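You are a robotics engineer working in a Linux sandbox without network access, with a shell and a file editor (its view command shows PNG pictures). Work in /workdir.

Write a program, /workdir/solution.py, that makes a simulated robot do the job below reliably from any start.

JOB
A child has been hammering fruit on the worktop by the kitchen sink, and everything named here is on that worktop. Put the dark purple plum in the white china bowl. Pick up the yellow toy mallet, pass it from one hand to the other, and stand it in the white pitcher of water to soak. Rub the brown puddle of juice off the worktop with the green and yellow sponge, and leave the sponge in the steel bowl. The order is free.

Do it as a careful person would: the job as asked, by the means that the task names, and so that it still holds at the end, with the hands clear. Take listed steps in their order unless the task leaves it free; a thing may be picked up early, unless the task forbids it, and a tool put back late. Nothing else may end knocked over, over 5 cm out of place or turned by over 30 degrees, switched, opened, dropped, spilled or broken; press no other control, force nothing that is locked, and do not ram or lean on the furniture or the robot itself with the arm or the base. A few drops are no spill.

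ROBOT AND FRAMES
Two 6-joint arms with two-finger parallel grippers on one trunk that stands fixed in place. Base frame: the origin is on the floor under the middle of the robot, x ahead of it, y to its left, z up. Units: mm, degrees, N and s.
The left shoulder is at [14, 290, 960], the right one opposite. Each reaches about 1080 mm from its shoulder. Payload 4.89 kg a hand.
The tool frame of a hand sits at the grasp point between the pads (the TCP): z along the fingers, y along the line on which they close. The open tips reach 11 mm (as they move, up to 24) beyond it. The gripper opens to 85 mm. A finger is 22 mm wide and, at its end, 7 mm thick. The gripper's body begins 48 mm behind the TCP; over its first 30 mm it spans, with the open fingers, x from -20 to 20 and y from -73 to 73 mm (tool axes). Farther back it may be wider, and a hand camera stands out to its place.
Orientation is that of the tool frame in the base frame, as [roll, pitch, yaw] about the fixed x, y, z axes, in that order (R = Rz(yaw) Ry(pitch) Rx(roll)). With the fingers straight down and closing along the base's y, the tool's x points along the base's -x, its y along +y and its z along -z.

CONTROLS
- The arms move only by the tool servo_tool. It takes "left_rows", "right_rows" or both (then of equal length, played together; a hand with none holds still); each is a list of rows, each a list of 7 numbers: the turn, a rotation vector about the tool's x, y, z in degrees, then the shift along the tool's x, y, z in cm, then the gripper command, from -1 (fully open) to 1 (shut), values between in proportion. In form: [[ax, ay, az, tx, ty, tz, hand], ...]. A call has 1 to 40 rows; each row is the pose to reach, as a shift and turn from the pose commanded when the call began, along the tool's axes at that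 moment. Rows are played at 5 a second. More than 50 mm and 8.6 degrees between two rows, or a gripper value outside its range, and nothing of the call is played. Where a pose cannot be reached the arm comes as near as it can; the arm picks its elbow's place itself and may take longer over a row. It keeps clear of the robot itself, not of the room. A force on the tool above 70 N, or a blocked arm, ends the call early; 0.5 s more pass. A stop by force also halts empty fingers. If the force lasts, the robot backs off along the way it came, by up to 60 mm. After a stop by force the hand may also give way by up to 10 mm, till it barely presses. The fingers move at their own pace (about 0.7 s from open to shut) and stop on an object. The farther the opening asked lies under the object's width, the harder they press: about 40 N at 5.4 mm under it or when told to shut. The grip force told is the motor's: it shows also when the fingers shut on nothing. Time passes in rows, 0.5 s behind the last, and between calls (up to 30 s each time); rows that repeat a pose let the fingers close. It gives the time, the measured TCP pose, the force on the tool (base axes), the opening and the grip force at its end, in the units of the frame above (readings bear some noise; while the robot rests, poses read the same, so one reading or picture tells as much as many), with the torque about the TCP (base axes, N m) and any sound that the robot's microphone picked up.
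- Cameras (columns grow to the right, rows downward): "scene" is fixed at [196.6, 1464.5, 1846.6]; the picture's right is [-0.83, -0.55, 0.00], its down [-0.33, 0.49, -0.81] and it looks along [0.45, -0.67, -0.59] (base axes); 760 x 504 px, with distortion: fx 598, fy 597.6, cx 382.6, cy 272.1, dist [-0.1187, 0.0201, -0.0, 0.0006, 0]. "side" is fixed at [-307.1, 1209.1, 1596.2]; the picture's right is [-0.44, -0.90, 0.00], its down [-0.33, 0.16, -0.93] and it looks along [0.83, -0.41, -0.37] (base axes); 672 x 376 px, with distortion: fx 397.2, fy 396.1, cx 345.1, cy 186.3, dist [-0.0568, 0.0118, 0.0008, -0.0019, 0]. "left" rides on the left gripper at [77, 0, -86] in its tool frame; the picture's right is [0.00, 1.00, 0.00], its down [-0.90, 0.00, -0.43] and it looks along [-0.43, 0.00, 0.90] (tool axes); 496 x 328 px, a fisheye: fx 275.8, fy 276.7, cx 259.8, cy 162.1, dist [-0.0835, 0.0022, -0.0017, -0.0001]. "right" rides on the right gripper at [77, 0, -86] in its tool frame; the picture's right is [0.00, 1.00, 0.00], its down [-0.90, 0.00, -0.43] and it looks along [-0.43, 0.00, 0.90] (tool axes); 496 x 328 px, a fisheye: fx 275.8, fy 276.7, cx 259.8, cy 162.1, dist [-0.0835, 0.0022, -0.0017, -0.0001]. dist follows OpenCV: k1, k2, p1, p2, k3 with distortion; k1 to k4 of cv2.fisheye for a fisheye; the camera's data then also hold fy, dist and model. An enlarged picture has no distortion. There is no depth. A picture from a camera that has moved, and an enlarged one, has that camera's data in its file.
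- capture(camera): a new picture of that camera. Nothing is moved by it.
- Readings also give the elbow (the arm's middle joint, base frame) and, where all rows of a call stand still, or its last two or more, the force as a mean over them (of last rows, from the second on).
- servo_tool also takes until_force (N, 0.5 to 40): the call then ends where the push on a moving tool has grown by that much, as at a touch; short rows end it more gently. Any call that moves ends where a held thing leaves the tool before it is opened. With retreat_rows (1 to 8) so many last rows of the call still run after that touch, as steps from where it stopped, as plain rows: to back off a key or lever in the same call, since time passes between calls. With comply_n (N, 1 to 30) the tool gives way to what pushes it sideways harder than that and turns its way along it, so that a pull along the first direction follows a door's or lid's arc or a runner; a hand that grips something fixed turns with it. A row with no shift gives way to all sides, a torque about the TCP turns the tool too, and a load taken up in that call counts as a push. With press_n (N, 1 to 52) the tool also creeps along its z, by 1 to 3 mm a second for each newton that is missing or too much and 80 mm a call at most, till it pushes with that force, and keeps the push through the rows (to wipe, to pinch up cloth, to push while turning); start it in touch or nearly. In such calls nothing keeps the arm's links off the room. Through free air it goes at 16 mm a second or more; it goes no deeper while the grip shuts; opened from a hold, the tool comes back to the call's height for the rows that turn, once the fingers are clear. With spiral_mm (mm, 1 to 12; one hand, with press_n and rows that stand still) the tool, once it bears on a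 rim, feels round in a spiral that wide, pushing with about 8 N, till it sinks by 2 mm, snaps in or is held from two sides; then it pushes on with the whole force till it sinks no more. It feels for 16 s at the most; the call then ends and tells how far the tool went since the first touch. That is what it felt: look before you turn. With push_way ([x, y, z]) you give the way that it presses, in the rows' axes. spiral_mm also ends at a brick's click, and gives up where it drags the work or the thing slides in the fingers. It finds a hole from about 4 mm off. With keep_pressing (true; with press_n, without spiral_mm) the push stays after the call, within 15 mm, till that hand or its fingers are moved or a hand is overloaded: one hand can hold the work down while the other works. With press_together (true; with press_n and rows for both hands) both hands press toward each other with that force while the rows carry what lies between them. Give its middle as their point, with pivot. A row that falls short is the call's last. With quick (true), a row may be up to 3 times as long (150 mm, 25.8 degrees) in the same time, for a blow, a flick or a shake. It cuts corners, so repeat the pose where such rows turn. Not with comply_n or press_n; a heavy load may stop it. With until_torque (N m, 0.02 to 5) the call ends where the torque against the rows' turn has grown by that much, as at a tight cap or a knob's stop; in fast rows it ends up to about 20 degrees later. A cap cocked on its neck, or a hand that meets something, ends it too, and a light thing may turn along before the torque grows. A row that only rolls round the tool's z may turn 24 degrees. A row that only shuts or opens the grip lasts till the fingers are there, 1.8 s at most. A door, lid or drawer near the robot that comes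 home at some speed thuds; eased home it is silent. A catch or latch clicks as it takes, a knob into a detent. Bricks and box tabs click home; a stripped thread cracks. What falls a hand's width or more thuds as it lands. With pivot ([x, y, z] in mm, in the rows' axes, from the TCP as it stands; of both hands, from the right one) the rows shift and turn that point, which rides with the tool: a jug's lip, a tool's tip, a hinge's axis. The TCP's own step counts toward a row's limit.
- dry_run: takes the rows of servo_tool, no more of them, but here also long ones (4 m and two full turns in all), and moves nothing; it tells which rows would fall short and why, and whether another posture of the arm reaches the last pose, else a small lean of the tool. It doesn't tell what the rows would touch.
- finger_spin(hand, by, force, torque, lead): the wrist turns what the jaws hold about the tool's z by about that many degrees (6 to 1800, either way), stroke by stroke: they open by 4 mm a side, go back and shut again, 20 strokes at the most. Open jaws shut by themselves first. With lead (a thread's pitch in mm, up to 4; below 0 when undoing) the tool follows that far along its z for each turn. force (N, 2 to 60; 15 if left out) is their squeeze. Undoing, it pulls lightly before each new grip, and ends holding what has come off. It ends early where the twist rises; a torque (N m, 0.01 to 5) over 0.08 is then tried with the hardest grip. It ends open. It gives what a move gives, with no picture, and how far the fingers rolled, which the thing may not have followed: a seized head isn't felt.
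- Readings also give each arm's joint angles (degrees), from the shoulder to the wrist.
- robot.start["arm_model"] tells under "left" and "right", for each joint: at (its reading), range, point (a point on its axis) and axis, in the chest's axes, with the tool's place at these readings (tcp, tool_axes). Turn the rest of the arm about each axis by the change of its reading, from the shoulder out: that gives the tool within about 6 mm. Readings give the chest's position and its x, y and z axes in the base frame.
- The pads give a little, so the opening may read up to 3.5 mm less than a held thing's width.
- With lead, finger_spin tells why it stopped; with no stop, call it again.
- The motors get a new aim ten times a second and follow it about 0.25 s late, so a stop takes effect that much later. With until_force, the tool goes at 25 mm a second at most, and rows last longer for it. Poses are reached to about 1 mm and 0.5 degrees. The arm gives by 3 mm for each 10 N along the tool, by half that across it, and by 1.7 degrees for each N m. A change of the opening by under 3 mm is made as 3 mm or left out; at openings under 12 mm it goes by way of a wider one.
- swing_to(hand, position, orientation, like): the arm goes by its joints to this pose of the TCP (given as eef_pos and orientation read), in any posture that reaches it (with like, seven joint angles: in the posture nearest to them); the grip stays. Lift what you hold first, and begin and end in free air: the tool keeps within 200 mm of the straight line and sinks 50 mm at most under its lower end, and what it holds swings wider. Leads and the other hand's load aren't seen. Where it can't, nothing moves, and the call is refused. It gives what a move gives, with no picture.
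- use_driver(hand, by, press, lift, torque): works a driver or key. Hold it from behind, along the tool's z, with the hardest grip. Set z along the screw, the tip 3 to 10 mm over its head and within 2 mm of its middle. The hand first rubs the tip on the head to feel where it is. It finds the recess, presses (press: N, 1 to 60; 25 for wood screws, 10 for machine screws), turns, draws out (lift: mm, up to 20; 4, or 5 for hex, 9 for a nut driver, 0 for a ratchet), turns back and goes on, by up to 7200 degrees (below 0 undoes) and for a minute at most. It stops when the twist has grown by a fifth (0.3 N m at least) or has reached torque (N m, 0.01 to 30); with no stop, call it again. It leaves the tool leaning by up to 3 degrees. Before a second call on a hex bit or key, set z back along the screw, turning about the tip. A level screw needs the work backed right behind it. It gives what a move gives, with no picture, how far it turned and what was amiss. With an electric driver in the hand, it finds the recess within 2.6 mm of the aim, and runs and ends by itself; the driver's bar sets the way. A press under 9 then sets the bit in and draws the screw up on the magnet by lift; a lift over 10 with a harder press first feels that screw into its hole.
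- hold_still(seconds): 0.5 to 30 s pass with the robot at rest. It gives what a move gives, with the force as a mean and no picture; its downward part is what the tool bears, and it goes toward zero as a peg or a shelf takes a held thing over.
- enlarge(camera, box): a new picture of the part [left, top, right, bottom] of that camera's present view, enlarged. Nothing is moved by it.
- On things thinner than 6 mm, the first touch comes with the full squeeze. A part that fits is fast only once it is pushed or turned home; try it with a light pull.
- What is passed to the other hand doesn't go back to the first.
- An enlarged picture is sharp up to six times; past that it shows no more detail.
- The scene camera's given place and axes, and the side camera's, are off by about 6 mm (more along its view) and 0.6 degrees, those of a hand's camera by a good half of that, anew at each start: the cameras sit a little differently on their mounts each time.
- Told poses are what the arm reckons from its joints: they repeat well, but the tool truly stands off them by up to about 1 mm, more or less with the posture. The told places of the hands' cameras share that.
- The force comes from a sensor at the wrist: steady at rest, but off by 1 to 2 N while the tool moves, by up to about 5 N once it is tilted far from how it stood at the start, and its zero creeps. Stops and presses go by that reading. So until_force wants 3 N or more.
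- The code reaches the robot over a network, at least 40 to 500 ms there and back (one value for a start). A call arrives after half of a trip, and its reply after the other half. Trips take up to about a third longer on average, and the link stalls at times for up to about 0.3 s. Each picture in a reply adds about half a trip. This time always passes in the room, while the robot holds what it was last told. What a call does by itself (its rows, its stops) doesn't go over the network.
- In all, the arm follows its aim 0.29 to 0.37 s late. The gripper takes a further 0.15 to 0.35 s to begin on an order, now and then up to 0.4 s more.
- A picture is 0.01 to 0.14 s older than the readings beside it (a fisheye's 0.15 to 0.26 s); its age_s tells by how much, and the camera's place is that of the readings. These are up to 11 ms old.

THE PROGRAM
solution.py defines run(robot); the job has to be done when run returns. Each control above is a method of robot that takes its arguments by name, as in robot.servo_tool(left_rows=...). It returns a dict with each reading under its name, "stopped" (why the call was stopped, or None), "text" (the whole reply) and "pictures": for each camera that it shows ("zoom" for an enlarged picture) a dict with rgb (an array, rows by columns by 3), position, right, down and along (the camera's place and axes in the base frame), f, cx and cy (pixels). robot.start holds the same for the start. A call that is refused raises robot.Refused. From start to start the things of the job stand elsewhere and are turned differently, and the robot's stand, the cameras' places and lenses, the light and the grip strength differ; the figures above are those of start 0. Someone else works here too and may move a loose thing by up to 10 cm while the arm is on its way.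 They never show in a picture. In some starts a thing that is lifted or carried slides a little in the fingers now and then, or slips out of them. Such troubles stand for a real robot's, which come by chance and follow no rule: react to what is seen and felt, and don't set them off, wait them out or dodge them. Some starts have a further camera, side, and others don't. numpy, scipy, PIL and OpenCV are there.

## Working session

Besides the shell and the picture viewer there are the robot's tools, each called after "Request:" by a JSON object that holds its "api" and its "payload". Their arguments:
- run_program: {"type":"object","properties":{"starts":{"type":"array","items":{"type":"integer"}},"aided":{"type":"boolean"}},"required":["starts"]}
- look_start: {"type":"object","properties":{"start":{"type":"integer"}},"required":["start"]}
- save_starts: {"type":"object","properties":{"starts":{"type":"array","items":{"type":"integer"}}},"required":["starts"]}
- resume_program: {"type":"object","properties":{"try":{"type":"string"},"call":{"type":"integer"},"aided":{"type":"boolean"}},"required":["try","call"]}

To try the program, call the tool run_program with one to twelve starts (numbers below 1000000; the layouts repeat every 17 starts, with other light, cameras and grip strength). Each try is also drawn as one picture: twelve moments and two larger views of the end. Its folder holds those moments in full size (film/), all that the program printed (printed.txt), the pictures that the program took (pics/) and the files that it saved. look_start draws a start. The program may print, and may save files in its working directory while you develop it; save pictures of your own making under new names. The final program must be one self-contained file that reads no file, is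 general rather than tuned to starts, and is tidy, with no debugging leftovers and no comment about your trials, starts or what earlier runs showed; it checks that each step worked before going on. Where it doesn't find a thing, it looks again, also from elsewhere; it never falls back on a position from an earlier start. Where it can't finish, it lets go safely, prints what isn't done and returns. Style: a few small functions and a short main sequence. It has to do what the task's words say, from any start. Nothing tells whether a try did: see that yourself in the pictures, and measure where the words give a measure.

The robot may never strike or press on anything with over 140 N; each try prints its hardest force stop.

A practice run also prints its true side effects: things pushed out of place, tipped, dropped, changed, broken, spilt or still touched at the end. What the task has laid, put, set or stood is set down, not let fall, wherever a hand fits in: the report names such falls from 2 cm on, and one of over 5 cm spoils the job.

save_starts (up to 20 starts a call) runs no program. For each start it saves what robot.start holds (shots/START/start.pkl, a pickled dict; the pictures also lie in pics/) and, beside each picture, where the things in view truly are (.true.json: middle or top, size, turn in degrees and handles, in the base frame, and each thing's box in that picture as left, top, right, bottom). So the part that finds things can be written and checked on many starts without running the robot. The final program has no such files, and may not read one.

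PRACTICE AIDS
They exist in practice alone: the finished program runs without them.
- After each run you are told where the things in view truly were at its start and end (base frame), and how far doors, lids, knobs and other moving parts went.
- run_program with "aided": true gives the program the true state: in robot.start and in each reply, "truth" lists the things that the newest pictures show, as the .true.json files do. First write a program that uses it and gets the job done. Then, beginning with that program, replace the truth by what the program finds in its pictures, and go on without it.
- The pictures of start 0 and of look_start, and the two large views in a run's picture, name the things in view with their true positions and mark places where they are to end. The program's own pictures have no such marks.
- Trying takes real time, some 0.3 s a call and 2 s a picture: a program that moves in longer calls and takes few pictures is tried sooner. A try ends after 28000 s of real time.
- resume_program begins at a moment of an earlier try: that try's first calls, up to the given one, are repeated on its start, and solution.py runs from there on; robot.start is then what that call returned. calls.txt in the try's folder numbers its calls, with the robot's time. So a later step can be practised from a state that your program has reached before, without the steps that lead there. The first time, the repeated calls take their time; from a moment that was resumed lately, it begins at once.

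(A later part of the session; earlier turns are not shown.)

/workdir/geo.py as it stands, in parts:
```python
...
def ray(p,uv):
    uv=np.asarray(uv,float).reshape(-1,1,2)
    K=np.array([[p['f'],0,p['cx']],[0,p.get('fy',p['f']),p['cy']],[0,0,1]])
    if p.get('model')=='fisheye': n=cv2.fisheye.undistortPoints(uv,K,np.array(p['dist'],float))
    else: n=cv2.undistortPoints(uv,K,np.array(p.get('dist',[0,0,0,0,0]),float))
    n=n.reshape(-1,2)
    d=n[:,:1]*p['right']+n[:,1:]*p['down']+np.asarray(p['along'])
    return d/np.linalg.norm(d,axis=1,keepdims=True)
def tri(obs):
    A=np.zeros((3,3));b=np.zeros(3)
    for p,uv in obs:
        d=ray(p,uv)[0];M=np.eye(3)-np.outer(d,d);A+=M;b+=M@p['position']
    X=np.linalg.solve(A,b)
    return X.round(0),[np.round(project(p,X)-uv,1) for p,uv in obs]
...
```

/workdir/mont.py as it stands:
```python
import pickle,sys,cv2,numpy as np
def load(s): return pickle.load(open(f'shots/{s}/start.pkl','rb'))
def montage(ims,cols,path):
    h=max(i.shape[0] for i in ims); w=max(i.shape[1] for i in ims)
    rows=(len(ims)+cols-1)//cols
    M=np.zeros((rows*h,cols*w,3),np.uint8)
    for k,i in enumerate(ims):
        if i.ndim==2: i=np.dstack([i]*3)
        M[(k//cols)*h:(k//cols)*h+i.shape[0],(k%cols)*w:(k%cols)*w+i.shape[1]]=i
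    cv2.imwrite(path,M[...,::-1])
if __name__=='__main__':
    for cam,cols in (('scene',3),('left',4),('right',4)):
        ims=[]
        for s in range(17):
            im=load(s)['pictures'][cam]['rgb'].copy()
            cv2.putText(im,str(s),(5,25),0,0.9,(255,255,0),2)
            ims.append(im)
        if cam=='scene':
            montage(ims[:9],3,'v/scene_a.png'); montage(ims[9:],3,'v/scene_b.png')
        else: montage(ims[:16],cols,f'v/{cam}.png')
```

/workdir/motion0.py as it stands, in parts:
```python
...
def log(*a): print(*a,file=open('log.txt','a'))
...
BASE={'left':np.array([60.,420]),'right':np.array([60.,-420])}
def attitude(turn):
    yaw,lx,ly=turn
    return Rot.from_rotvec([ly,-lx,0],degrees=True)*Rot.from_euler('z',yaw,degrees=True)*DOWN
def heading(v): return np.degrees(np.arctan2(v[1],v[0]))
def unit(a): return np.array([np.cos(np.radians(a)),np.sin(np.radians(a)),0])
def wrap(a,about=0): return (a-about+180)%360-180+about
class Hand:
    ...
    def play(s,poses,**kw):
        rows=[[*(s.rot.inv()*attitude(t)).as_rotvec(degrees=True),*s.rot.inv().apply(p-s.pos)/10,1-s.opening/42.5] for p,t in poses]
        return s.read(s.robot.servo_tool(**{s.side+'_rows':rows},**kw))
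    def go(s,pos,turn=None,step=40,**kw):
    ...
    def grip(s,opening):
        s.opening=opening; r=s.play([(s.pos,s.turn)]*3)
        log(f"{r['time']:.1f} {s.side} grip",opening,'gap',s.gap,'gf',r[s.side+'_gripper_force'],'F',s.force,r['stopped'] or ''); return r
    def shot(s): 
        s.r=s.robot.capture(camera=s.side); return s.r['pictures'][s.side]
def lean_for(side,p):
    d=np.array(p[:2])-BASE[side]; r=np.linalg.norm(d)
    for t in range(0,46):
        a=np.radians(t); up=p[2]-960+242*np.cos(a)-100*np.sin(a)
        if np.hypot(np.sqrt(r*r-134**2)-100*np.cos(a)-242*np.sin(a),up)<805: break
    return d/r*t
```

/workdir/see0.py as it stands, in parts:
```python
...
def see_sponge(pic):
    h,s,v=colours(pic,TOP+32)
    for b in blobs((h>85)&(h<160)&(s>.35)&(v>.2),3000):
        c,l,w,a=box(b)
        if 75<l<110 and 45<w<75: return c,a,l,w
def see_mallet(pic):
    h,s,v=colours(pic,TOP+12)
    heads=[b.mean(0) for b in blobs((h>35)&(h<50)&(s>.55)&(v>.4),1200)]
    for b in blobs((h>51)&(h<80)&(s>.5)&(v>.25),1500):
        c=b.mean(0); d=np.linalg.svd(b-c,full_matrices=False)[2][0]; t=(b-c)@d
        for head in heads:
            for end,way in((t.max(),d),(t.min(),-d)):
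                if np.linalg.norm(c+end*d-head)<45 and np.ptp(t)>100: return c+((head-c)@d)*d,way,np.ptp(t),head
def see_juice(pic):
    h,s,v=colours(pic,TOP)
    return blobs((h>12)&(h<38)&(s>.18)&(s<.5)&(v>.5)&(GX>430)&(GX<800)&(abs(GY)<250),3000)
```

```bash
cd /workdir; cut -c1-260 runs/007_start2/log.txt | sed 's/  */ /g; s/q \[[^]]*\]//' | head -90
```

```text
2.1 left go [ 480. 260. 1310.] [-20. 5. -2.] -> [ 480.2 260.1 1310.1] [-20.1 5. -1.6] F [-0.2 -0.1 0.2] T [0.03, -0.02, 0.0] gap 85.1  
4.3 right go [ 480. -260. 1310.] [15. 5. 1.] -> [ 480. -259.8 1310. ] [15.1 4.6 1.3] F [-0.1 -0.3 -0.4] T [0.04, -0.01, -0.01] gap 85.1  
 snap Lover {'plum': ([537.0, 299.0, 840.0], 0), 'toy mallet': ([644.0, -266.0, 832.0], 0), 'sponge': ([943.0, -193.0, 836.0], None)}
 snap Rover {'plum': ([537.0, 299.0, 840.0], 0), 'toy mallet': ([644.0, -266.0, 832.0], 0), 'sponge': ([943.0, -193.0, 836.0], None)}
8.7 left go [ 537. 299. 1040.] [0. 0. 0.] -> [ 535.8 298.5 1040.1] [-0.2 -0.2 -0.1] F [0.4 0. 0.4] T [0.0, 0.07, 0.01] gap 85.1  
 snap plum_hi {'plum': ([537.0, 299.0, 840.0], 0), 'toy mallet': ([644.0, -266.0, 832.0], 0), 'sponge': ([943.0, -193.0, 836.0], None)}
11.2 left go [537. 299. 940.] [-0. -0. -0.] -> [536.5 298.6 940.3] [-0.2 -0.2 -0.1] F [ 0. -0.1 0.9] T [0.03, -0.01, 0.01] gap 70.3  
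 snap plum_lo {'plum': ([537.0, 299.0, 840.0], 0), 'toy mallet': ([644.0, -266.0, 832.0], 0), 'sponge': ([943.0, -193.0, 836.0], None)}
16.3 left go [537. 299. 850.] [-0. -0. -0.] -> [536.9 299.5 849.6] [-0.2 -0.2 -0.1] F [0.1 0.1 0.6] T [0.01, 0.0, 0.02] gap 70.3  
18.1 left grip 38 gap 40.9 gf 3.3 F [0.4 0.4 1.7] 
20.3 left go [537. 300. 960.] [-0. -0. -0.] -> [537.6 299.4 959.6] [-0.2 -0.2 -0.1] F [ 0.1 -0.3 -0.2] T [0.05, 0.02, -0.01] gap 40.3  
23.1 left go [681. 192. 960.] [-0. -0. -0.] -> [681.8 192.8 959.4] [-0.2 -0.2 -0.1] F [-0.2 0.2 -0.3] T [-0.01, 0.0, 0.02] gap 40.3  
 snap bowl {'plum': ([682.0, 193.0, 948.0], 0), 'toy mallet': ([644.0, -266.0, 832.0], 0), 'sponge': ([943.0, -193.0, 836.0], None)}
 snap Rbowl {'plum': ([682.0, 193.0, 948.0], 0), 'toy mallet': ([644.0, -266.0, 832.0], 0), 'sponge': ([943.0, -193.0, 836.0], None)}
28.8 left go [681. 192. 850.] [-0. -0. -0.] -> [681.1 191.8 865.3] [-0.2 -0.2 -0.2] F [0.4 0.5 0.3] T [-0.05, 0.03, 0.0] gap 40.3  stopped in row 5 (left hand): the force on the tool changed by as much as was asked; th
 snap inbowl {'plum': ([681.0, 192.0, 854.0], 0), 'toy mallet': ([644.0, -266.0, 832.0], 0), 'sponge': ([943.0, -193.0, 836.0], None)}
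35.3 left grip 52 gap 40.3 gf 0.2 F [0.3 0.3 0.2] 
37.9 left go [ 680. 192. 1040.] [-0. -0. -0.] -> [ 680.7 191.7 1039.4] [-0.2 -0.2 -0.2] F [ 0.4 0. -2.1] T [-0.01, 0.07, 0.0] gap 40.3  
 snap plumdone {'plum': ([681.0, 192.0, 1029.0], 0), 'toy mallet': ([644.0, -266.0, 832.0], 0), 'sponge': ([943.0, -193.0, 836.0], None)}
43.0 left go [ 480. 260. 1310.] [-20. 5. -2.] -> [ 480. 258.6 1310.7] [-19.7 4.7 -1.6] F [ 0.3 -0.4 -2.1] T [0.05, 0.06, 0.0] gap 40.3  
47.3 right go [ 932. -196. 1059.] [-24. 3. 1.] -> [ 686.2 -227.9 1182.4] [-3.7 3.3 1. ] F [-0.2 -0.5 0. ] T [0.08, -0.05, 0.01] gap 85.1  stopped in row 12 (right hand): the arm was blocked (forearm on something 
 snap sponge_hi {'plum': ([482.0, 259.0, 1299.0], 5), 'toy mallet': ([644.0, -266.0, 832.0], 0), 'sponge': ([943.0, -193.0, 836.0], None)}
52.4 right go [ 939. -194. 919.] [-4. 3. 1.] -> [ 938.3 -194.5 919.1] [-3.7 3.3 1. ] F [-0.3 -0.3 0.1] T [0.03, -0.06, 0.01] gap 85.1  
 snap sponge_lo {'plum': ([482.0, 258.0, 1299.0], 5), 'toy mallet': ([644.0, -266.0, 832.0], 0), 'sponge': ([943.0, -193.0, 836.0], None)}
57.5 right go [ 943. -193. 849.] [-4. 3. 1.] -> [ 943.3 -192.9 849.1] [-3.7 3.3 1. ] F [-0.2 -0.5 0.3] T [0.06, -0.02, 0.02] gap 85.1  
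60.9 right grip 48 gap 51.2 gf 6.8 F [-0.4 -0.5 4.3] 
63.6 right go [ 932. -196. 1059.] [-4. 3. 1.] -> [ 936.2 -194.9 969.4] [-3.7 3.5 1. ] F [-0.2 -0.2 -0.3] T [0.04, -0.03, 0.0] gap 50.5  
 snap sponge_up {'plum': ([482.0, 258.0, 1298.0], 5), 'toy mallet': ([644.0, -266.0, 832.0], 0), 'sponge': ([936.0, -194.0, 950.0], None)}
69.8 right go [ 553. 47. 1050.] [0. 2. 2.] -> [ 552.7 46.8 1050.6] [-0.2 2.2 1.8] F [ 0.1 -0.2 -0.3] T [0.03, 0.01, 0.0] gap 50.5  
73.0 right go [553. 47. 880.] [-0. 2. 2.] -> [553.2 47.2 879.9] [-0.2 2.2 1.8] F [-0.2 -0.3 -0.1] T [0.04, -0.03, 0.03] gap 50.5  
75.2 right go [553. 47. 840.] [-0. 2. 2.] -> [553.5 47.2 854.8] [-0.2 2.2 1.8] F [-0.5 -0.3 1.2] T [0.03, 0.0, -0.01] gap 50.8  stopped in row 2 (right hand): the force on the tool changed by as much as was as
77.9 right grip 85 gap 85.1 gf 0.1 F [-0.2 -0.2 0. ] 
82.1 right go [ 553. 47. 1050.] [-0. 2. 2.] -> [ 551.6 46.7 1049.4] [-0.2 2.2 1.8] F [-0.3 -0.3 -0.4] T [0.04, -0.05, -0.01] gap 85.1  
88.2 right go [ 480. -260. 1310.] [15. 5. 1.] -> [ 479.9 -260.4 1309. ] [14.9 4.9 1.6] F [-0.2 -0.2 -0.3] T [0.03, -0.02, 0.0] gap 85.1  
 snap staged {'plum': ([482.0, 258.0, 1298.0], 5), 'toy mallet': ([644.0, -266.0, 832.0], 0), 'sponge': ([553.0, 48.0, 836.0], None)}
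93.6 left go [ 553. 47. 1040.] [0. 0. 0.] -> [ 553.6 47.9 1037.2] [0. 0. 0.2] F [ 0.4 -0.2 -1.7] T [0.04, 0.08, 0.0] gap 40.3  
 snap sponge2_hi {'plum': ([554.0, 48.0, 1027.0], 1), 'toy mallet': ([644.0, -266.0, 832.0], 0), 'sponge': ([553.0, 48.0, 836.0], None)}
97.0 left go [553. 48. 900.] [0. 0. 0.] -> [552.5 48.2 900.6] [-0. -0.1 0.1] F [ 0.3 -0.4 -1.9] T [0.06, 0.06, 0.01] gap 40.3  
98.4 left go [553. 48. 849.] [-0. -0. 0.] -> [552.9 47.9 896.1] [-0. 0. 0.1] F [-0.1 0.4 2.5] T [0.01, 0.07, -0.02] gap 40.3  stopped in row 2 (left hand): the force on the tool changed by as much as was ask
104.6 left grip 48 gap 40.3 gf 0.1 F [0. 0.3 3.1] 
wipe 34 [553.7 46.8 865.2] [1.2 2.9 8.2] 40.3 None time: 112.2
left_eef_pos: [553.7, 46.8, 865.2]
left_orientation: [-179.9, 0.0, -180.0]
left_ft_force: [1.2, 2.9, 8.2]
left_ft_torque: [-0.14, 0.21, -0.03]
left_finger_gap: 40.3
left_gripper_force: 0.0
 snap wiping0 {'plum': ([554.0, 47.0, 855.0], 0), 'toy mallet': ([644.0, -266.0, 832.0], 0), 'sponge': ([560.0, 159.0, 836.0], None)}
114.5 left go [554. 47. 960.] [ 0. 0. -0.] -> [552.3 46.4 955.5] [0. 0. 0.1] F [ 0.7 -0.1 -2.4] T [0.03, 0.11, -0.02] gap 40.3  
117.5 left go [ 560. 250. 1050.] [0. 0. 0.] -> [ 560.5 250.2 1049.9] [0. 0. 0.1] F [ 0.3 -0.5 -1.6] T [0.07, 0.04, 0.0] gap 40.3  
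 snap wiped0 {'plum': ([561.0, 250.0, 1039.0], 1), 'toy mallet': ([644.0, -266.0, 832.0], 0), 'sponge': ([560.0, 159.0, 836.0], None)}
 snap Lwiped0 {'plum': ([561.0, 250.0, 1039.0], 1), 'toy mallet': ([644.0, -266.0, 832.0], 0), 'sponge': ([560.0, 159.0, 836.0], None)}
121.2 left go [553. 47. 960.] [0. 0. 0.] -> [552.2 46.9 960. ] [-0. 0. 0.1] F [-0.1 0.5 -1.7] T [-0.07, 0.01, 0.0] gap 40.3  
123.2 left go [553. 47. 870.] [-0. 0. 0.] -> [552.9 46.7 870.3] [-0. 0. 0.1] F [ 0.1 0.1 -1.3] T [-0.02, 0.02, 0.0] gap 40.3  
124.5 left go [553. 47. 840.] [-0. 0. 0.] -> [553.4 46.7 865.4] [ 0. -0. -0.] F [0. 0.4 1.3] T [-0.06, 0.05, 0.0] gap 40.3  stopped in row 1 (left hand): the force on the tool changed by as much as was asked; t
wipe 34 [553.1 46.9 865.4] [1.6 4.2 9.2] 40.3 None time: 132.2
left_eef_pos: [553.1, 46.9, 865.4]
left_orientation: [-179.9, 0.1, -180.0]
left_ft_force: [1.6, 4.2, 9.2]
left_ft_torque: [-0.15, 0.19, -0.03]
left_finger_gap: 40.3
left_gripper_force: 0.1
 snap wiping1 {'plum': ([553.0, 47.0, 855.0], 0), 'toy mallet': ([644.0, -266.0, 832.0], 0), 'sponge': ([563.0, 164.0, 836.0], None)}
134.5 left go [553. 47. 960.] [-0. 0. -0.] -> [552.3 46.5 955.7] [0. 0. 0.1] F [ 0.3 -0.1 -2.2] T [0.0, 0.05, -0.01] gap 40.3  
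137.5 left go [ 560. 250. 1050.] [0. 0. 0.] -> [ 560.5 250.6 1050.1] [0. 0. 0.1] F [ 0.4 -0.6 -2.1] T [0.09, 0.05, 0.01] gap 40.3  
 snap wiped1 {'plum': ([561.0, 250.0, 1039.0], 1), 'toy mallet': ([644.0, -266.0, 832.0], 0), 'sponge': ([563.0, 164.0, 836.0], None)}
 snap Lwiped1 {'plum': ([561.0, 250.0, 1039.0], 1), 'toy mallet': ([644.0, -266.0, 832.0], 0), 'sponge': ([563.0, 164.0, 836.0], None)}
141.8 left go [ 890. 180. 1050.] [-16. 0. -0.] -> [ 884.4 181. 1048.9] [-15.7 0.4 -0.2] F [ 0.2 -0.1 -2. ] T [0.02, 0.04, 0.0] gap 40.3  
 snap steel_hi {'plum': ([885.0, 181.0, 1038.0], 1), 'toy mallet': ([644.0, -266.0, 832.0], 0), 'sponge': ([563.0, 164.0, 836.0], None)}
 snap Rsteel {'plum': ([885.0, 181.0, 1038.0], 1), 'toy mallet': ([644.0, -266.0, 832.0], 0), 'sponge': ([563.0, 164.0, 836.0], None)}
144.7 left go [890. 180. 940.] [-16. 0. -0.] -> [889.3 180. 940. ] [-15.7 0.4 -0.2] F [ 0.2 0.1 -1.3] T [0.0, 0.05, 0.01] gap 40.3  
148.7 left go [890. 180. 850.] [-16. 0. -0.] -> [890.1 180.1 869.3] [-15.7 0.2 -0.3] F [ 0.8 -0.3 0.9] T [0.04, 0.09, 0.01] gap 40.3  stopped in row 4 (left hand): the force on the tool changed by as much as was
 snap Rsteel_in {'plum': ([890.0, 180.0, 859.0], 1), 'toy mallet': ([644.0, -266.0, 832.0], 0), 'sponge': ([563.0, 164.0, 836.0], None)}
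155.2 left grip 75 gap 40.3 gf 0.1 F [0.5 0. 0.7] 
157.6 left go [ 890. 180. 1050.] [-16. 0. -0.] -> [ 888.5 179.4 1041.7] [-15.7 0.4 -0.3] F [ 0.4 0.4 -2.1] T [-0.05, 0.07, -0.01] gap 40.3  
 snap spongedone {'plum': ([889.0, 179.0, 1031.0], 1), 'toy mallet': ([644.0, -266.0, 832.0], 0), 'sponge': ([563.0, 164.0, 836.0], None)}
163.8 left go [ 480. 260. 1310.] [-20. 5. -2.] -> [ 480.1 261.2 1310.6] [-20.2 4.8 -1.4] F [ 0.3 -0.2 -1.7] T [0.05, 0.05, 0.01] gap 40.3  
 snap Rover2 {'plum': ([482.0, 261.0, 1299.0], 5), 'toy mallet': ([644.0, -266.0, 832.0], 0), 'sponge': ([563.0, 164.0, 836.0], None)}
171.0 right go [ 637. -210. 1040.] [-89. 0. 0.] -> [ 637. -209.9 1039.9] [-89.1 0.2 0.1] F [-0.6 0. -0.2] T [0.0, -0.08, 0.02] gap 85.1  
 snap mallet_hi {'plum': ([481.0, 261.0, 1299.0], 5), 'toy mallet': ([644.0, -266.0, 832.0], 0), 'sponge': ([563.0, 164.0, 836.0], None)}
174.6 right go [ 633. -208. 1040.] [-89. 0. 0.] -> [ 632.9 -207.8 1040.5] [-88.6 -0.3 -0.1] F [-0.2 0.1 -0.6] T [0.01, -0.01, 0.02] gap 85.1  
 snap mallet_hi {'plum': ([481.0, 261.0, 1299.0], 5), 'toy mallet': ([644.0, -266.0, 832.0], 0), 'sponge': ([563.0, 164.0, 836.0], None)}
178.6 right go [ 633. -208. 890.] [-89. -0. -0.] -> [ 633. -207.8 890.4] [-88.6 -0.3 -0.1] F [-0.6 -0.2 0.1] T [0.02, -0.07, 0.01] gap 60.4  
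182.2 right go [ 633. -208. 847.] [-89. -0. -0.] -> [ 632.4 -207.8 846.4] [-88.6 -0.3 -0.1] F [-0.1 0.2 -0.4] T [-0.03, -0.01, 0.01] gap 60.4  
185.3 right grip 0 gap 23.8 gf 21.8 F [-0.1 0.2 -0.6] 
188.8 right go [ 633. -208. 1040.] [-89. -0. -0.] -> [ 632.2 -208.3 1039.8] [-88.6 -0.3 -0. ] F [-0.1 -0.2 -1.3] T [0.04, -0.02, -0.01] gap 23.8  
 snap mallet_up {'plum': ([481.0, 261.0, 1299.0], 5), 'toy mallet': ([642.0, -267.0, 1025.0], 0), 'sponge': ([563.0, 164.0, 836.0], None)}
200.8 right go [ 600. -200. 1040.] [90. 0. 0.] -> [ 600.2 -200.7 1039.1] [90.1 0. -0.2] F [-0.3 0.1 -1.1] T [-0.04, -0.04, 0.01] gap 23.8  
 snap mallet_offer {'plum': ([482.0, 261.0, 1300.0], 5), 'toy mallet': ([591.0, -142.0, 1019.0], 4), 'sponge': ([563.0, 164.0, 836.0], None)}
 snap Loffer {'plum': ([482.0, 261.0, 1299.0], 5), 'toy mallet': ([591.0, -142.0, 1019.0], 4), 'sponge': ([563.0, 164.0, 836.0], None)}
```

View /workdir/runs/007_start2/film.png

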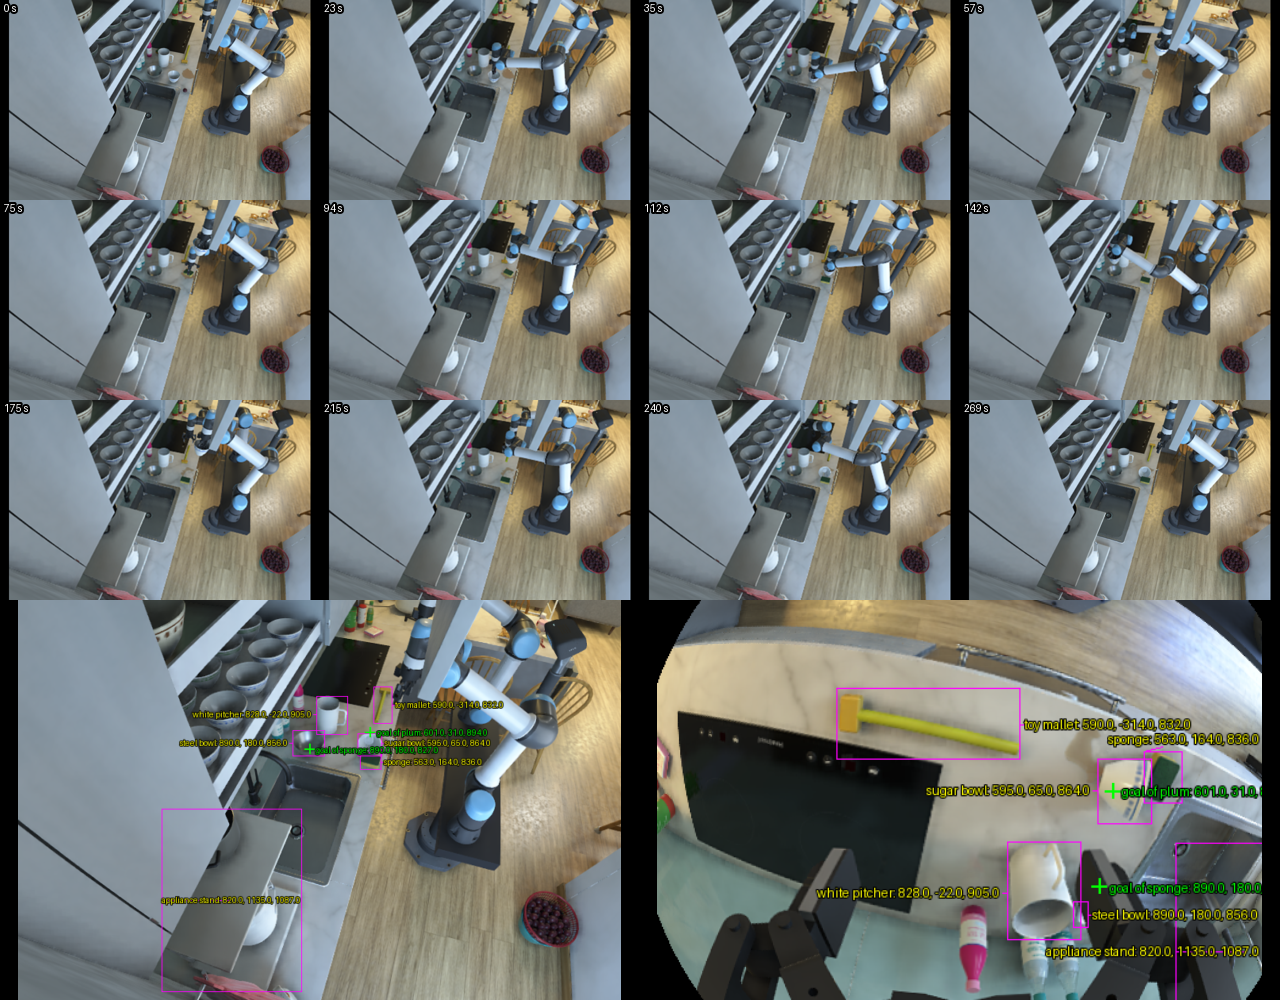

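```bash
cd /workdir
grep -n "blocked" runs/007_start2/log.txt | cut -c100-600; sed 's/  */ /g' runs/007_start2/log.txt | sed -n '91,130p' | grep -v snap | cut -c1-260; python3 -c "
from mont import *
ims=[load(s)['pictures']['scene']['rgb'] for s in (1,12,18,15)]
montage(ims,2,'v/a.png')"
```

```text
[-0.2 -0.5  0. ] T [0.08, -0.05, 0.01] gap 85.1 q [5.0, 19.0, 0.0, 62.7, 85.0, 89.3, 8.7] stopped in row 12 (right hand): the arm was blocked (forearm on something outside); the commanded pose is now the measured one
207.9 left go [ 600. 5. 1149.] [ 90. 0. -22.] -> [ 600. 4.7 1149.4] [ 89.9 0.1 -22.1] F [ 1. 0.4 -2.4] T [-0.05, 0.16, -0.07] gap 40.3 q [18.7, 17.0, 0.0, 73.9, 98.3, 69.1, 110.0] 
214.9 left go [ 600. -44. 1029.] [ 90. 0. -22.] -> [ 598.8 -43.1 1029.2] [ 89.9 -0.1 -22.2] F [ 0.4 0.7 -1.2] T [0.04, 0.09, -0.03] gap 40.9 q [22.8, 23.1, 0.0, 83.6, 115.6, 69.5, 114.2] 
216.6 left grip 0 gap 37.0 gf 17.7 F [0.5 0.5 0.4] 
219.2 right grip 70 gap 71.0 gf 0.1 F [-0.2 -0.1 -0.8] 
221.4 right go [ 600. -230. 1160.] [90. 0. -0.] -> [ 599.3 -230.6 1159.7] [90.1 0. -0.3] F [-0.4 0. -0.6] T [0.0, -0.02, -0.03] gap 71.0 q [5.9, 8.7, 0.0, 78.1, 86.8, 90.3, -84.1] 
226.6 right go [ 480. -260. 1310.] [15. 5. 1.] -> [ 480.1 -260.8 1308.6] [15.2 4.9 1.4] F [-0.2 -0.3 -0.2] T [0.04, -0.02, -0.01] gap 85.1 q [2.7, -7.0, 0.0, 73.0, 70.9, 88.8, -12.4] 
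230.3 left go [ 600. -20. 1290.] [ 90. -0. -22.] -> [ 599.7 -20.6 1290.3] [ 89.9 0.1 -22.1] F [ 0.4 0.2 -0.6] T [-0.03, 0.06, -0.06] gap 35.6 q [20.9, 23.2, 0.0, 44.3, 75.8, 69.5, 112.4] 
237.7 left go [ 748. 36. 1290.] [-29. 59. -33.] -> [ 748.1 36.3 1289.8] [-28.9 59.1 -33.1] F [ 0. -0.9 -0.2] T [0.06, 0.06, 0.02] gap 34.6 q [15.4, 17.0, 0.0, 84.3, 168.4, 77.2, -5.0] 
240.3 left go [ 853. -22. 1280.] [-29. 59. -33.] -> [ 852.7 -21.8 1279.7] [-29.1 59.4 -33.1] F [ 0.2 -0.3 -0.3] T [0.01, 0.07, -0.04] gap 34.6 q [17.8, 34.6, 0.0, 60.1, 162.2, 79.5, -4.3] 
244.5 right go [ 776. -160. 1144.] [61. 17. 31.] -> [ 776.7 -160.5 1144.8] [60.5 17.3 30.9] F [ 0.4 -1.7 0.6] T [0.12, 0.05, 0.09] gap 85.1 q [0.3, 22.8, 0.0, 73.4, 115.6, 59.8, -54.9] 
254.4 left go [ 853. -22. 1070.] [-29. 59. -33.] -> [ 852.6 -22.1 1070.2] [-29.1 59.4 -33.1] F [ 0.3 -0.9 0. ] T [0.05, 0.11, 0.03] gap 34.3 q [17.8, 43.7, 0.0, 76.7, 188.0, 79.6, -4.3] 
256.8 left grip 60 gap 60.1 gf 0.1 F [ 0.7 -1.1 0.4] 
259.3 left go [ 755. 32. 1115.] [-29. 59. -33.] -> [ 755.5 31.5 1115.7] [-29.1 59.4 -33.1] F [ 0.5 -1.1 0.2] T [0.07, 0.09, 0.03] gap 60.1 q [15.7, 27.4, 0.0, 97.3, 192.1, 77.5, -5.2] 
264.3 left go [ 480. 260. 1310.] [-20. 5. -2.] -> [ 480.3 261.2 1311. ] [-20.1 4.5 -1.6] F [0. 0.1 0.2] T [-0.01, -0.01, 0.0] gap 85.1 q [2.5, -6.6, 0.0, 72.2, 70.2, 88.5, -17.5] 
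268.7 right go [ 480. -260. 1310.] [15. 5. 1.] -> [ 480.1 -260.1 1310.8] [15. 4.8 1.1] F [-0.8 -0.4 -0.4] T [0.07, -0.09, -0.01] gap 85.1 q [3.0, -6.7, 0.0, 72.4, 70.6, 89.2, -11.9] 
```

View /workdir/v/a.png

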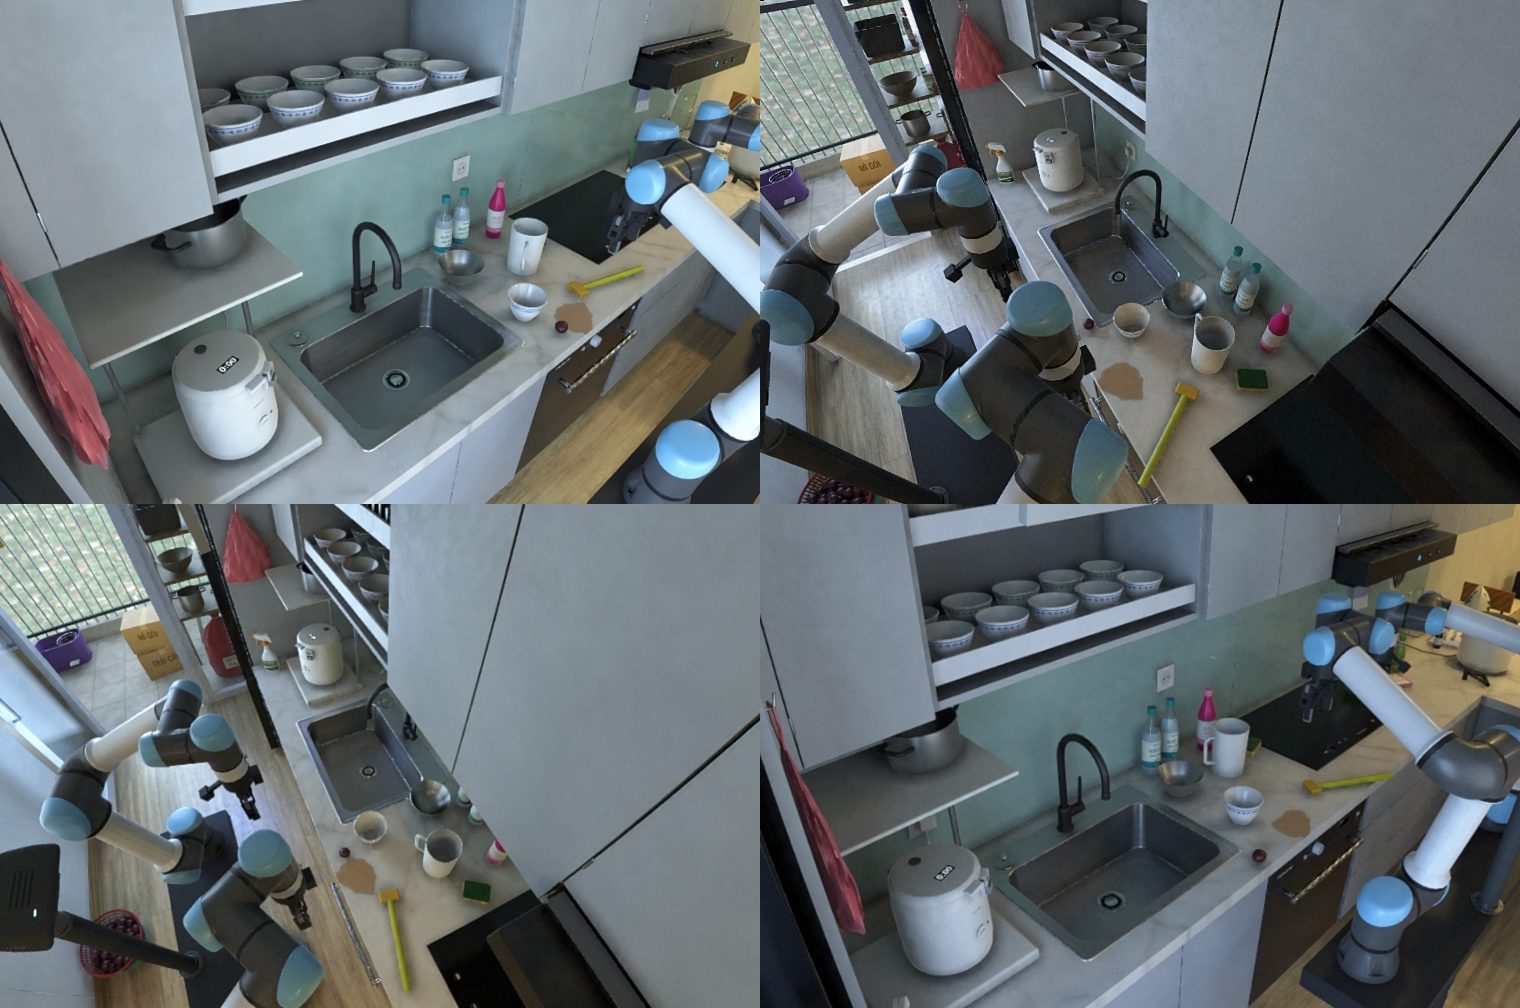

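```bash
cd /workdir; python3 -c "
from geo import *; from mont import load
def P(s,off=(0,0,0)):
    p=dict(load(s)['pictures']['scene']); p['position']=p['position']-np.array(off); return p
o=(-50,50,0)
print('hood front top',tri([(P(1),(668,63)),(P(18),(487,428)),(P(12),(515,403)),(P(15,o),(608,55))]))
print('hood/cab',tri([(P(1),(642,47)),(P(18),(555,385)),(P(12),(628,303))]))
for s,uv,off in((1,(665,89),(0,0,0)),(15,(607,83),o),(1,(630,83),(0,0,0)),(1,(505,113),(0,0,0))):
    p=P(s,off);d=ray(p,uv)[0];print(s,uv,[(p['position']+d*(y-p['position'][1])/d[1]).round() for y in(-360,-330,-300,300)])
print('cab seam bottom',tri([(P(18),(453,272)),(P(12),(472,223)),(P(1),(565,100))]))
"
```

```text
hood front top (array([ 629., -349., 1528.]), [array([12.4,  3.5]), array([-6.4, -0.7]), array([ 34.8, -39.3]), array([3.6, 9.3])])
hood/cab (array([ 765., -353., 1557.]), [array([ 0.3, -0.6]), array([ 2.8, -1.8]), array([-3.7,  3. ])])
1 (665, 89) [array([ 660., -360., 1448.]), array([ 648., -330., 1456.]), array([ 636., -300., 1465.]), array([ 401.,  300., 1631.])]
15 (607, 83) [array([ 639., -360., 1466.]), array([ 625., -330., 1475.]), array([ 611., -300., 1483.]), array([ 328.,  300., 1662.])]
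1 (630, 83) [array([ 779., -360., 1435.]), array([ 765., -330., 1443.]), array([ 751., -300., 1452.]), array([ 473.,  300., 1623.])]
1 (505, 113) [array([1271., -360., 1183.]), array([1249., -330., 1196.]), array([1226., -300., 1209.]), array([ 770.,  300., 1472.])]
cab seam bottom (array([ 802.,  -25., 1432.]), [array([ 0.4, -4.9]), array([1. , 3.8]), array([1.3, 0.5])])
```

```bash
cd /workdir
python3 -c "
from mont import *
out=pickle.load(open('runs/007_start2/out.pkl','rb'))
k=['Lover','Rover','plum_lo','bowl','Rbowl','inbowl','sponge_lo','sponge_up','Rsteel','mallet_up','Rins','Rin2']
montage([out[t][0]['rgb'] for t in k],4,'v/a.png')
"
```

```text
(no output)
```

View /workdir/v/a.png

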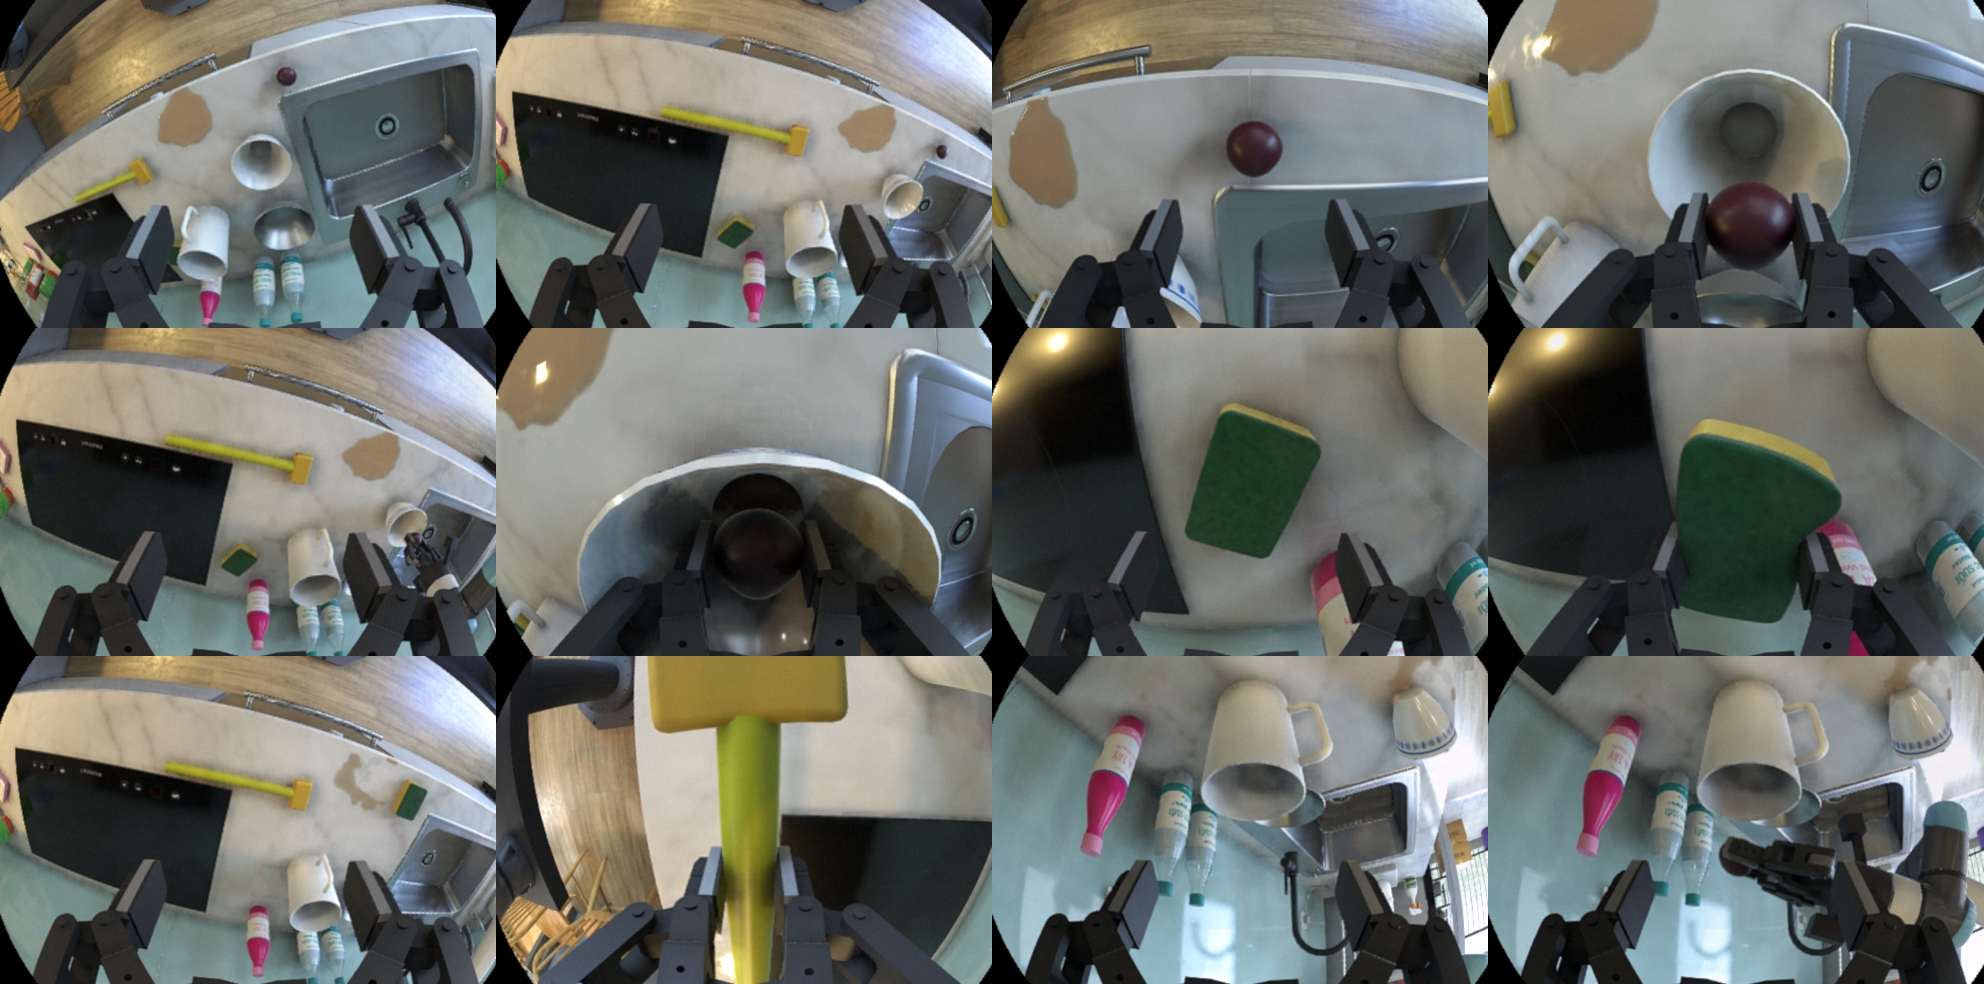

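```bash
cd /workdir; cat > main2.py <<'EOF'
np.set_printoptions(precision=1,suppress=True,linewidth=200)
def run(robot):
    L,R=Hand(robot,'left'),Hand(robot,'right')
    T={t['name']:t for t in robot.start['truth']}
    out={}
    def snap(h,tag):
        p=h.shot(); T.update({t['name']:t for t in h.r['truth']}); out[tag]=(p,dict(T)); pickle.dump(out,open('out.pkl','wb'))
        log('  snap',tag,{t['name'][-6:]:(t['centre'],t.get('tilt')) for t in h.r['truth'] if t['name'] in watch}); return p
    C=lambda n: np.array(T[n]['centre'])
    def home(h):
        s=1 if h is L else -1
        h.go([480,260*s,1060],[0,0,0]); h.go([480,260*s,1310],[-20,4.7,-1.7] if h is L else [15,4.8,1.3])
    def down(h): h.go([*h.pos[:2],1060])
    def reach(h,p,yaw,**kw): return h.go(p,[yaw,*lean_for(h.side,p)],**kw)
    watch=['plum','sugar bowl']
    home(L);home(R); pl=snap(L,'Lover'); pr=snap(R,'Rover')
    juice=see_juice(pl)[0]
    down(L); b=C('sugar bowl')[:2]; L.go([*b,1040],[0,0,0])
    for op in(44,48,52,58):
        L.grip(op); L.go([*b,910]); L.go([*b,858],until_force=3); L.grip(25); L.go([*b,930])
    L.go([*b,1040]); L.opening=70
    L.go([*C('plum')[:2],1040]); L.go([*C('plum')[:2],900])
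    L.go([*C('plum')[:2],854],until_force=6); L.grip(38)
    L.go([*L.pos[:2],960]); L.go([*b,960]); snap(L,'bowl')
    L.go([*b,885],until_force=3); snap(L,'inbowl'); L.grip(47); L.go([*b,1040]); L.opening=85; snap(L,'plumdone'); home(L)
    # sponge
    watch=['sponge']
    c,a,_,_=see_sponge(pr); yaw=(a+45)%180-45; g=C('sponge')[:2]; down(R)
    reach(R,[*g,1040],yaw); reach(R,[*g,900],yaw); reach(R,[*g,849],yaw,until_force=6); R.grip(48); reach(R,[*g,1050],yaw); snap(R,'sponge_up')
    j=juice.mean(0)
    R.go([*j,1050],[0,0,0]); R.go([*j,870]); R.go([*j,840],until_force=3); R.grip(85); R.go([*j,1050]); home(R); snap(R,'staged')
    down(L); L.go([*j,1040],[0,0,0]); snap(L,'sponge2_hi'); L.go([*C('sponge')[:2],900]); L.go([*C('sponge')[:2],851],until_force=6); L.grip(45)
    lo,hi=juice.min(0)+[40,20],juice.max(0)-[40,20]
    for rep in range(2):
        pts=[]; cur=L.pos[:2]
        for w in([lo[0],lo[1]],[lo[0],hi[1]],[j[0],hi[1]],[j[0],lo[1]],[hi[0],lo[1]],[hi[0],hi[1]],j):
            n=int(np.linalg.norm(w-cur)/15)+1; pts+=[cur+(w-cur)*k/n for k in range(1,n+1)]; cur=np.array(w)
        r=L.play([(np.array([*p,L.pos[2]]),np.zeros(3)) for p in pts[:40]],press_n=6); log('wipe',len(pts),L.pos,L.force,L.gap,r['stopped'])
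        snap(R,'wiping%d'%rep); snap(L,'Lwiping%d'%rep)
        L.go([*L.pos[:2],960]); L.go([560,200,1000]); snap(R,'wiped%d'%rep); snap(L,'Lwiped%d'%rep)
        if rep==0: L.go([*j,960]); L.go([*j,870]); L.go([*j,840],until_force=3)
    b=C('steel bowl')[:2]; yaw=heading(b-BASE['left']); L.go([*L.pos[:2],1050])
    reach(L,[*b,1040],yaw); snap(L,'steel_hi'); snap(R,'Rsteel'); reach(L,[*b,930],yaw); reach(L,[*b,855],yaw,until_force=3); snap(L,'steel_in'); L.grip(70); reach(L,[*b,1040],yaw); L.opening=85; snap(L,'spongedone'); home(L)
    # mallet
    watch=['toy mallet']
    head,way,_,_=see_mallet(snap(R,'Rover2')); down(R)
    for hz in(1040,1040):
        g=head-110*way; az=heading(g-BASE['right'])-11; yaw=np.clip(wrap(heading(way)-180,az),az-170,az+170)
        R.go([*g,hz],[yaw,0,0]); head,way,_,_=see_mallet(snap(R,'mallet_hi'))
    R.opening=60; R.go([*g,890]); R.go([*g,847],until_force=6); R.grip(0); R.go([*g,1040]); snap(R,'mallet_up'); log(robot.hold_still(seconds=1)['right_ft_torque'])
    aim=lambda az,t:[az,*(t*unit(az)[:2])]
    R.go([600,-150,1040],aim(30,0)); snap(R,'mallet_turned'); R.go([600,-100,1020],aim(30,90)); snap(R,'mallet_offer')
    m=R.pos+14*R.rot.apply([0,0,1]); g=m+[0,0,140]; az=-45
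    L.go([*(g-250*unit(az))[:2],1230],aim(az,55)); snap(L,'Loffer')
    t=aim(az,72); z=attitude(t).apply([0,0,1]); g=g-4*z
    L.go(g-z*70,t); snap(L,'Ltake'); L.go(g,until_force=6); L.grip(0); snap(L,'Lhold'); R.grip(70); R.go(R.pos-130*unit(30)); R.opening=85; snap(R,'Ralone')
    p=T['white pitcher']; ax=C('white pitcher')+25*unit(p['yaw']); az=heading(ax[:2]-BASE['left']); d=unit(az)
    L.go([*L.pos[:2],1295]); L.go([*ax[:2],1295],aim(az,72))
    e=unit(az+90); t=aim(az+90,35); cam=ax-270*e; cam[2]=1170; R.go([520,-260,1080],aim(30,35)); R.go(cam-attitude(t).apply([77,0,-86]),t); snap(R,'Rins')
    L.go([*ax[:2],1080],until_force=4); snap(R,'Rin2'); L.grip(60); snap(R,'Rin3'); L.go(L.pos-120*L.rot.apply([0,0,1])); snap(R,'Rin4'); L.opening=85; home(L); home(R); snap(L,'Lend'); snap(R,'Rend')
EOF
cat motion0.py see0.py main2.py > solution.py
```

```text
(no output)
```

Request:
{"api": "run_program", "payload": {"starts": [2], "aided": true}}

```text
start 2: the program ran to its end; ended at 310 s after 136 calls; force stops 0; side effects: none; picture: runs/008_start2/film.png
truly, at the start (base frame, mm): plum middle [537.0, 299.0, 840.0], turned -157.0 degrees; sugar bowl middle [681.0, 192.0, 863.0], turned 0.0 degrees; toy mallet middle [644.0, -266.0, 832.0], turned 5.0 degrees; white pitcher middle [828.0, -22.0, 905.0], turned 0.0 degrees; appliance stand middle [820.0, 1135.0, 1087.0], turned -90.0 degrees; sponge middle [943.0, -193.0, 836.0]; steel bowl middle [890.0, 180.0, 856.0], turned -90.0 degrees
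truly, at the end (base frame, mm): plum middle [682.0, 192.0, 844.0], turned -149.0 degrees; sugar bowl middle [681.0, 192.0, 863.0], turned 0.0 degrees; toy mallet middle [860.0, -84.0, 1024.0], turned 161.0 degrees; white pitcher middle [828.0, -24.0, 905.0], turned 1.0 degrees; appliance stand middle [820.0, 1135.0, 1087.0], turned -90.0 degrees; sponge middle [891.0, 180.0, 858.0]; steel bowl middle [890.0, 180.0, 856.0], turned -90.0 degrees
truly, parts that move: hob left ring key slides from 0 (shut) to 2 (open) mm: -0 at the start, -0 to -0 on the way, -0 at the end; hob left minus key slides from 0 (shut) to 2 (open) mm: -0 at the start, -0 to -0 on the way, -0 at the end; dishwasher program dial turns from 0 (shut) to 240 (open) degrees: 0 at the start, 0 to 0 on the way, 0 at the end; hob left plus key slides from 0 (shut) to 2 (open) mm: -0 at the start, -0 to -0 on the way, -0 at the end; sink cupboard right door turns from 0 (shut) to 100 (open) degrees: 0 at the start, 0 to 0 on the way, 0 at the end; dishwasher door turns from 0 (shut) to 88 (open) degrees: -0 at the start, -0 to -0 on the way, -0 at the end; tap lever turns from 0 (shut) to 40 (open) degrees: 0 at the start, 0 to 0 on the way, 0 at the end; tap spout turns from 0 (shut) to 60 (open) degrees: 0 at the start, 0 to 0 on the way, 0 at the end
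```

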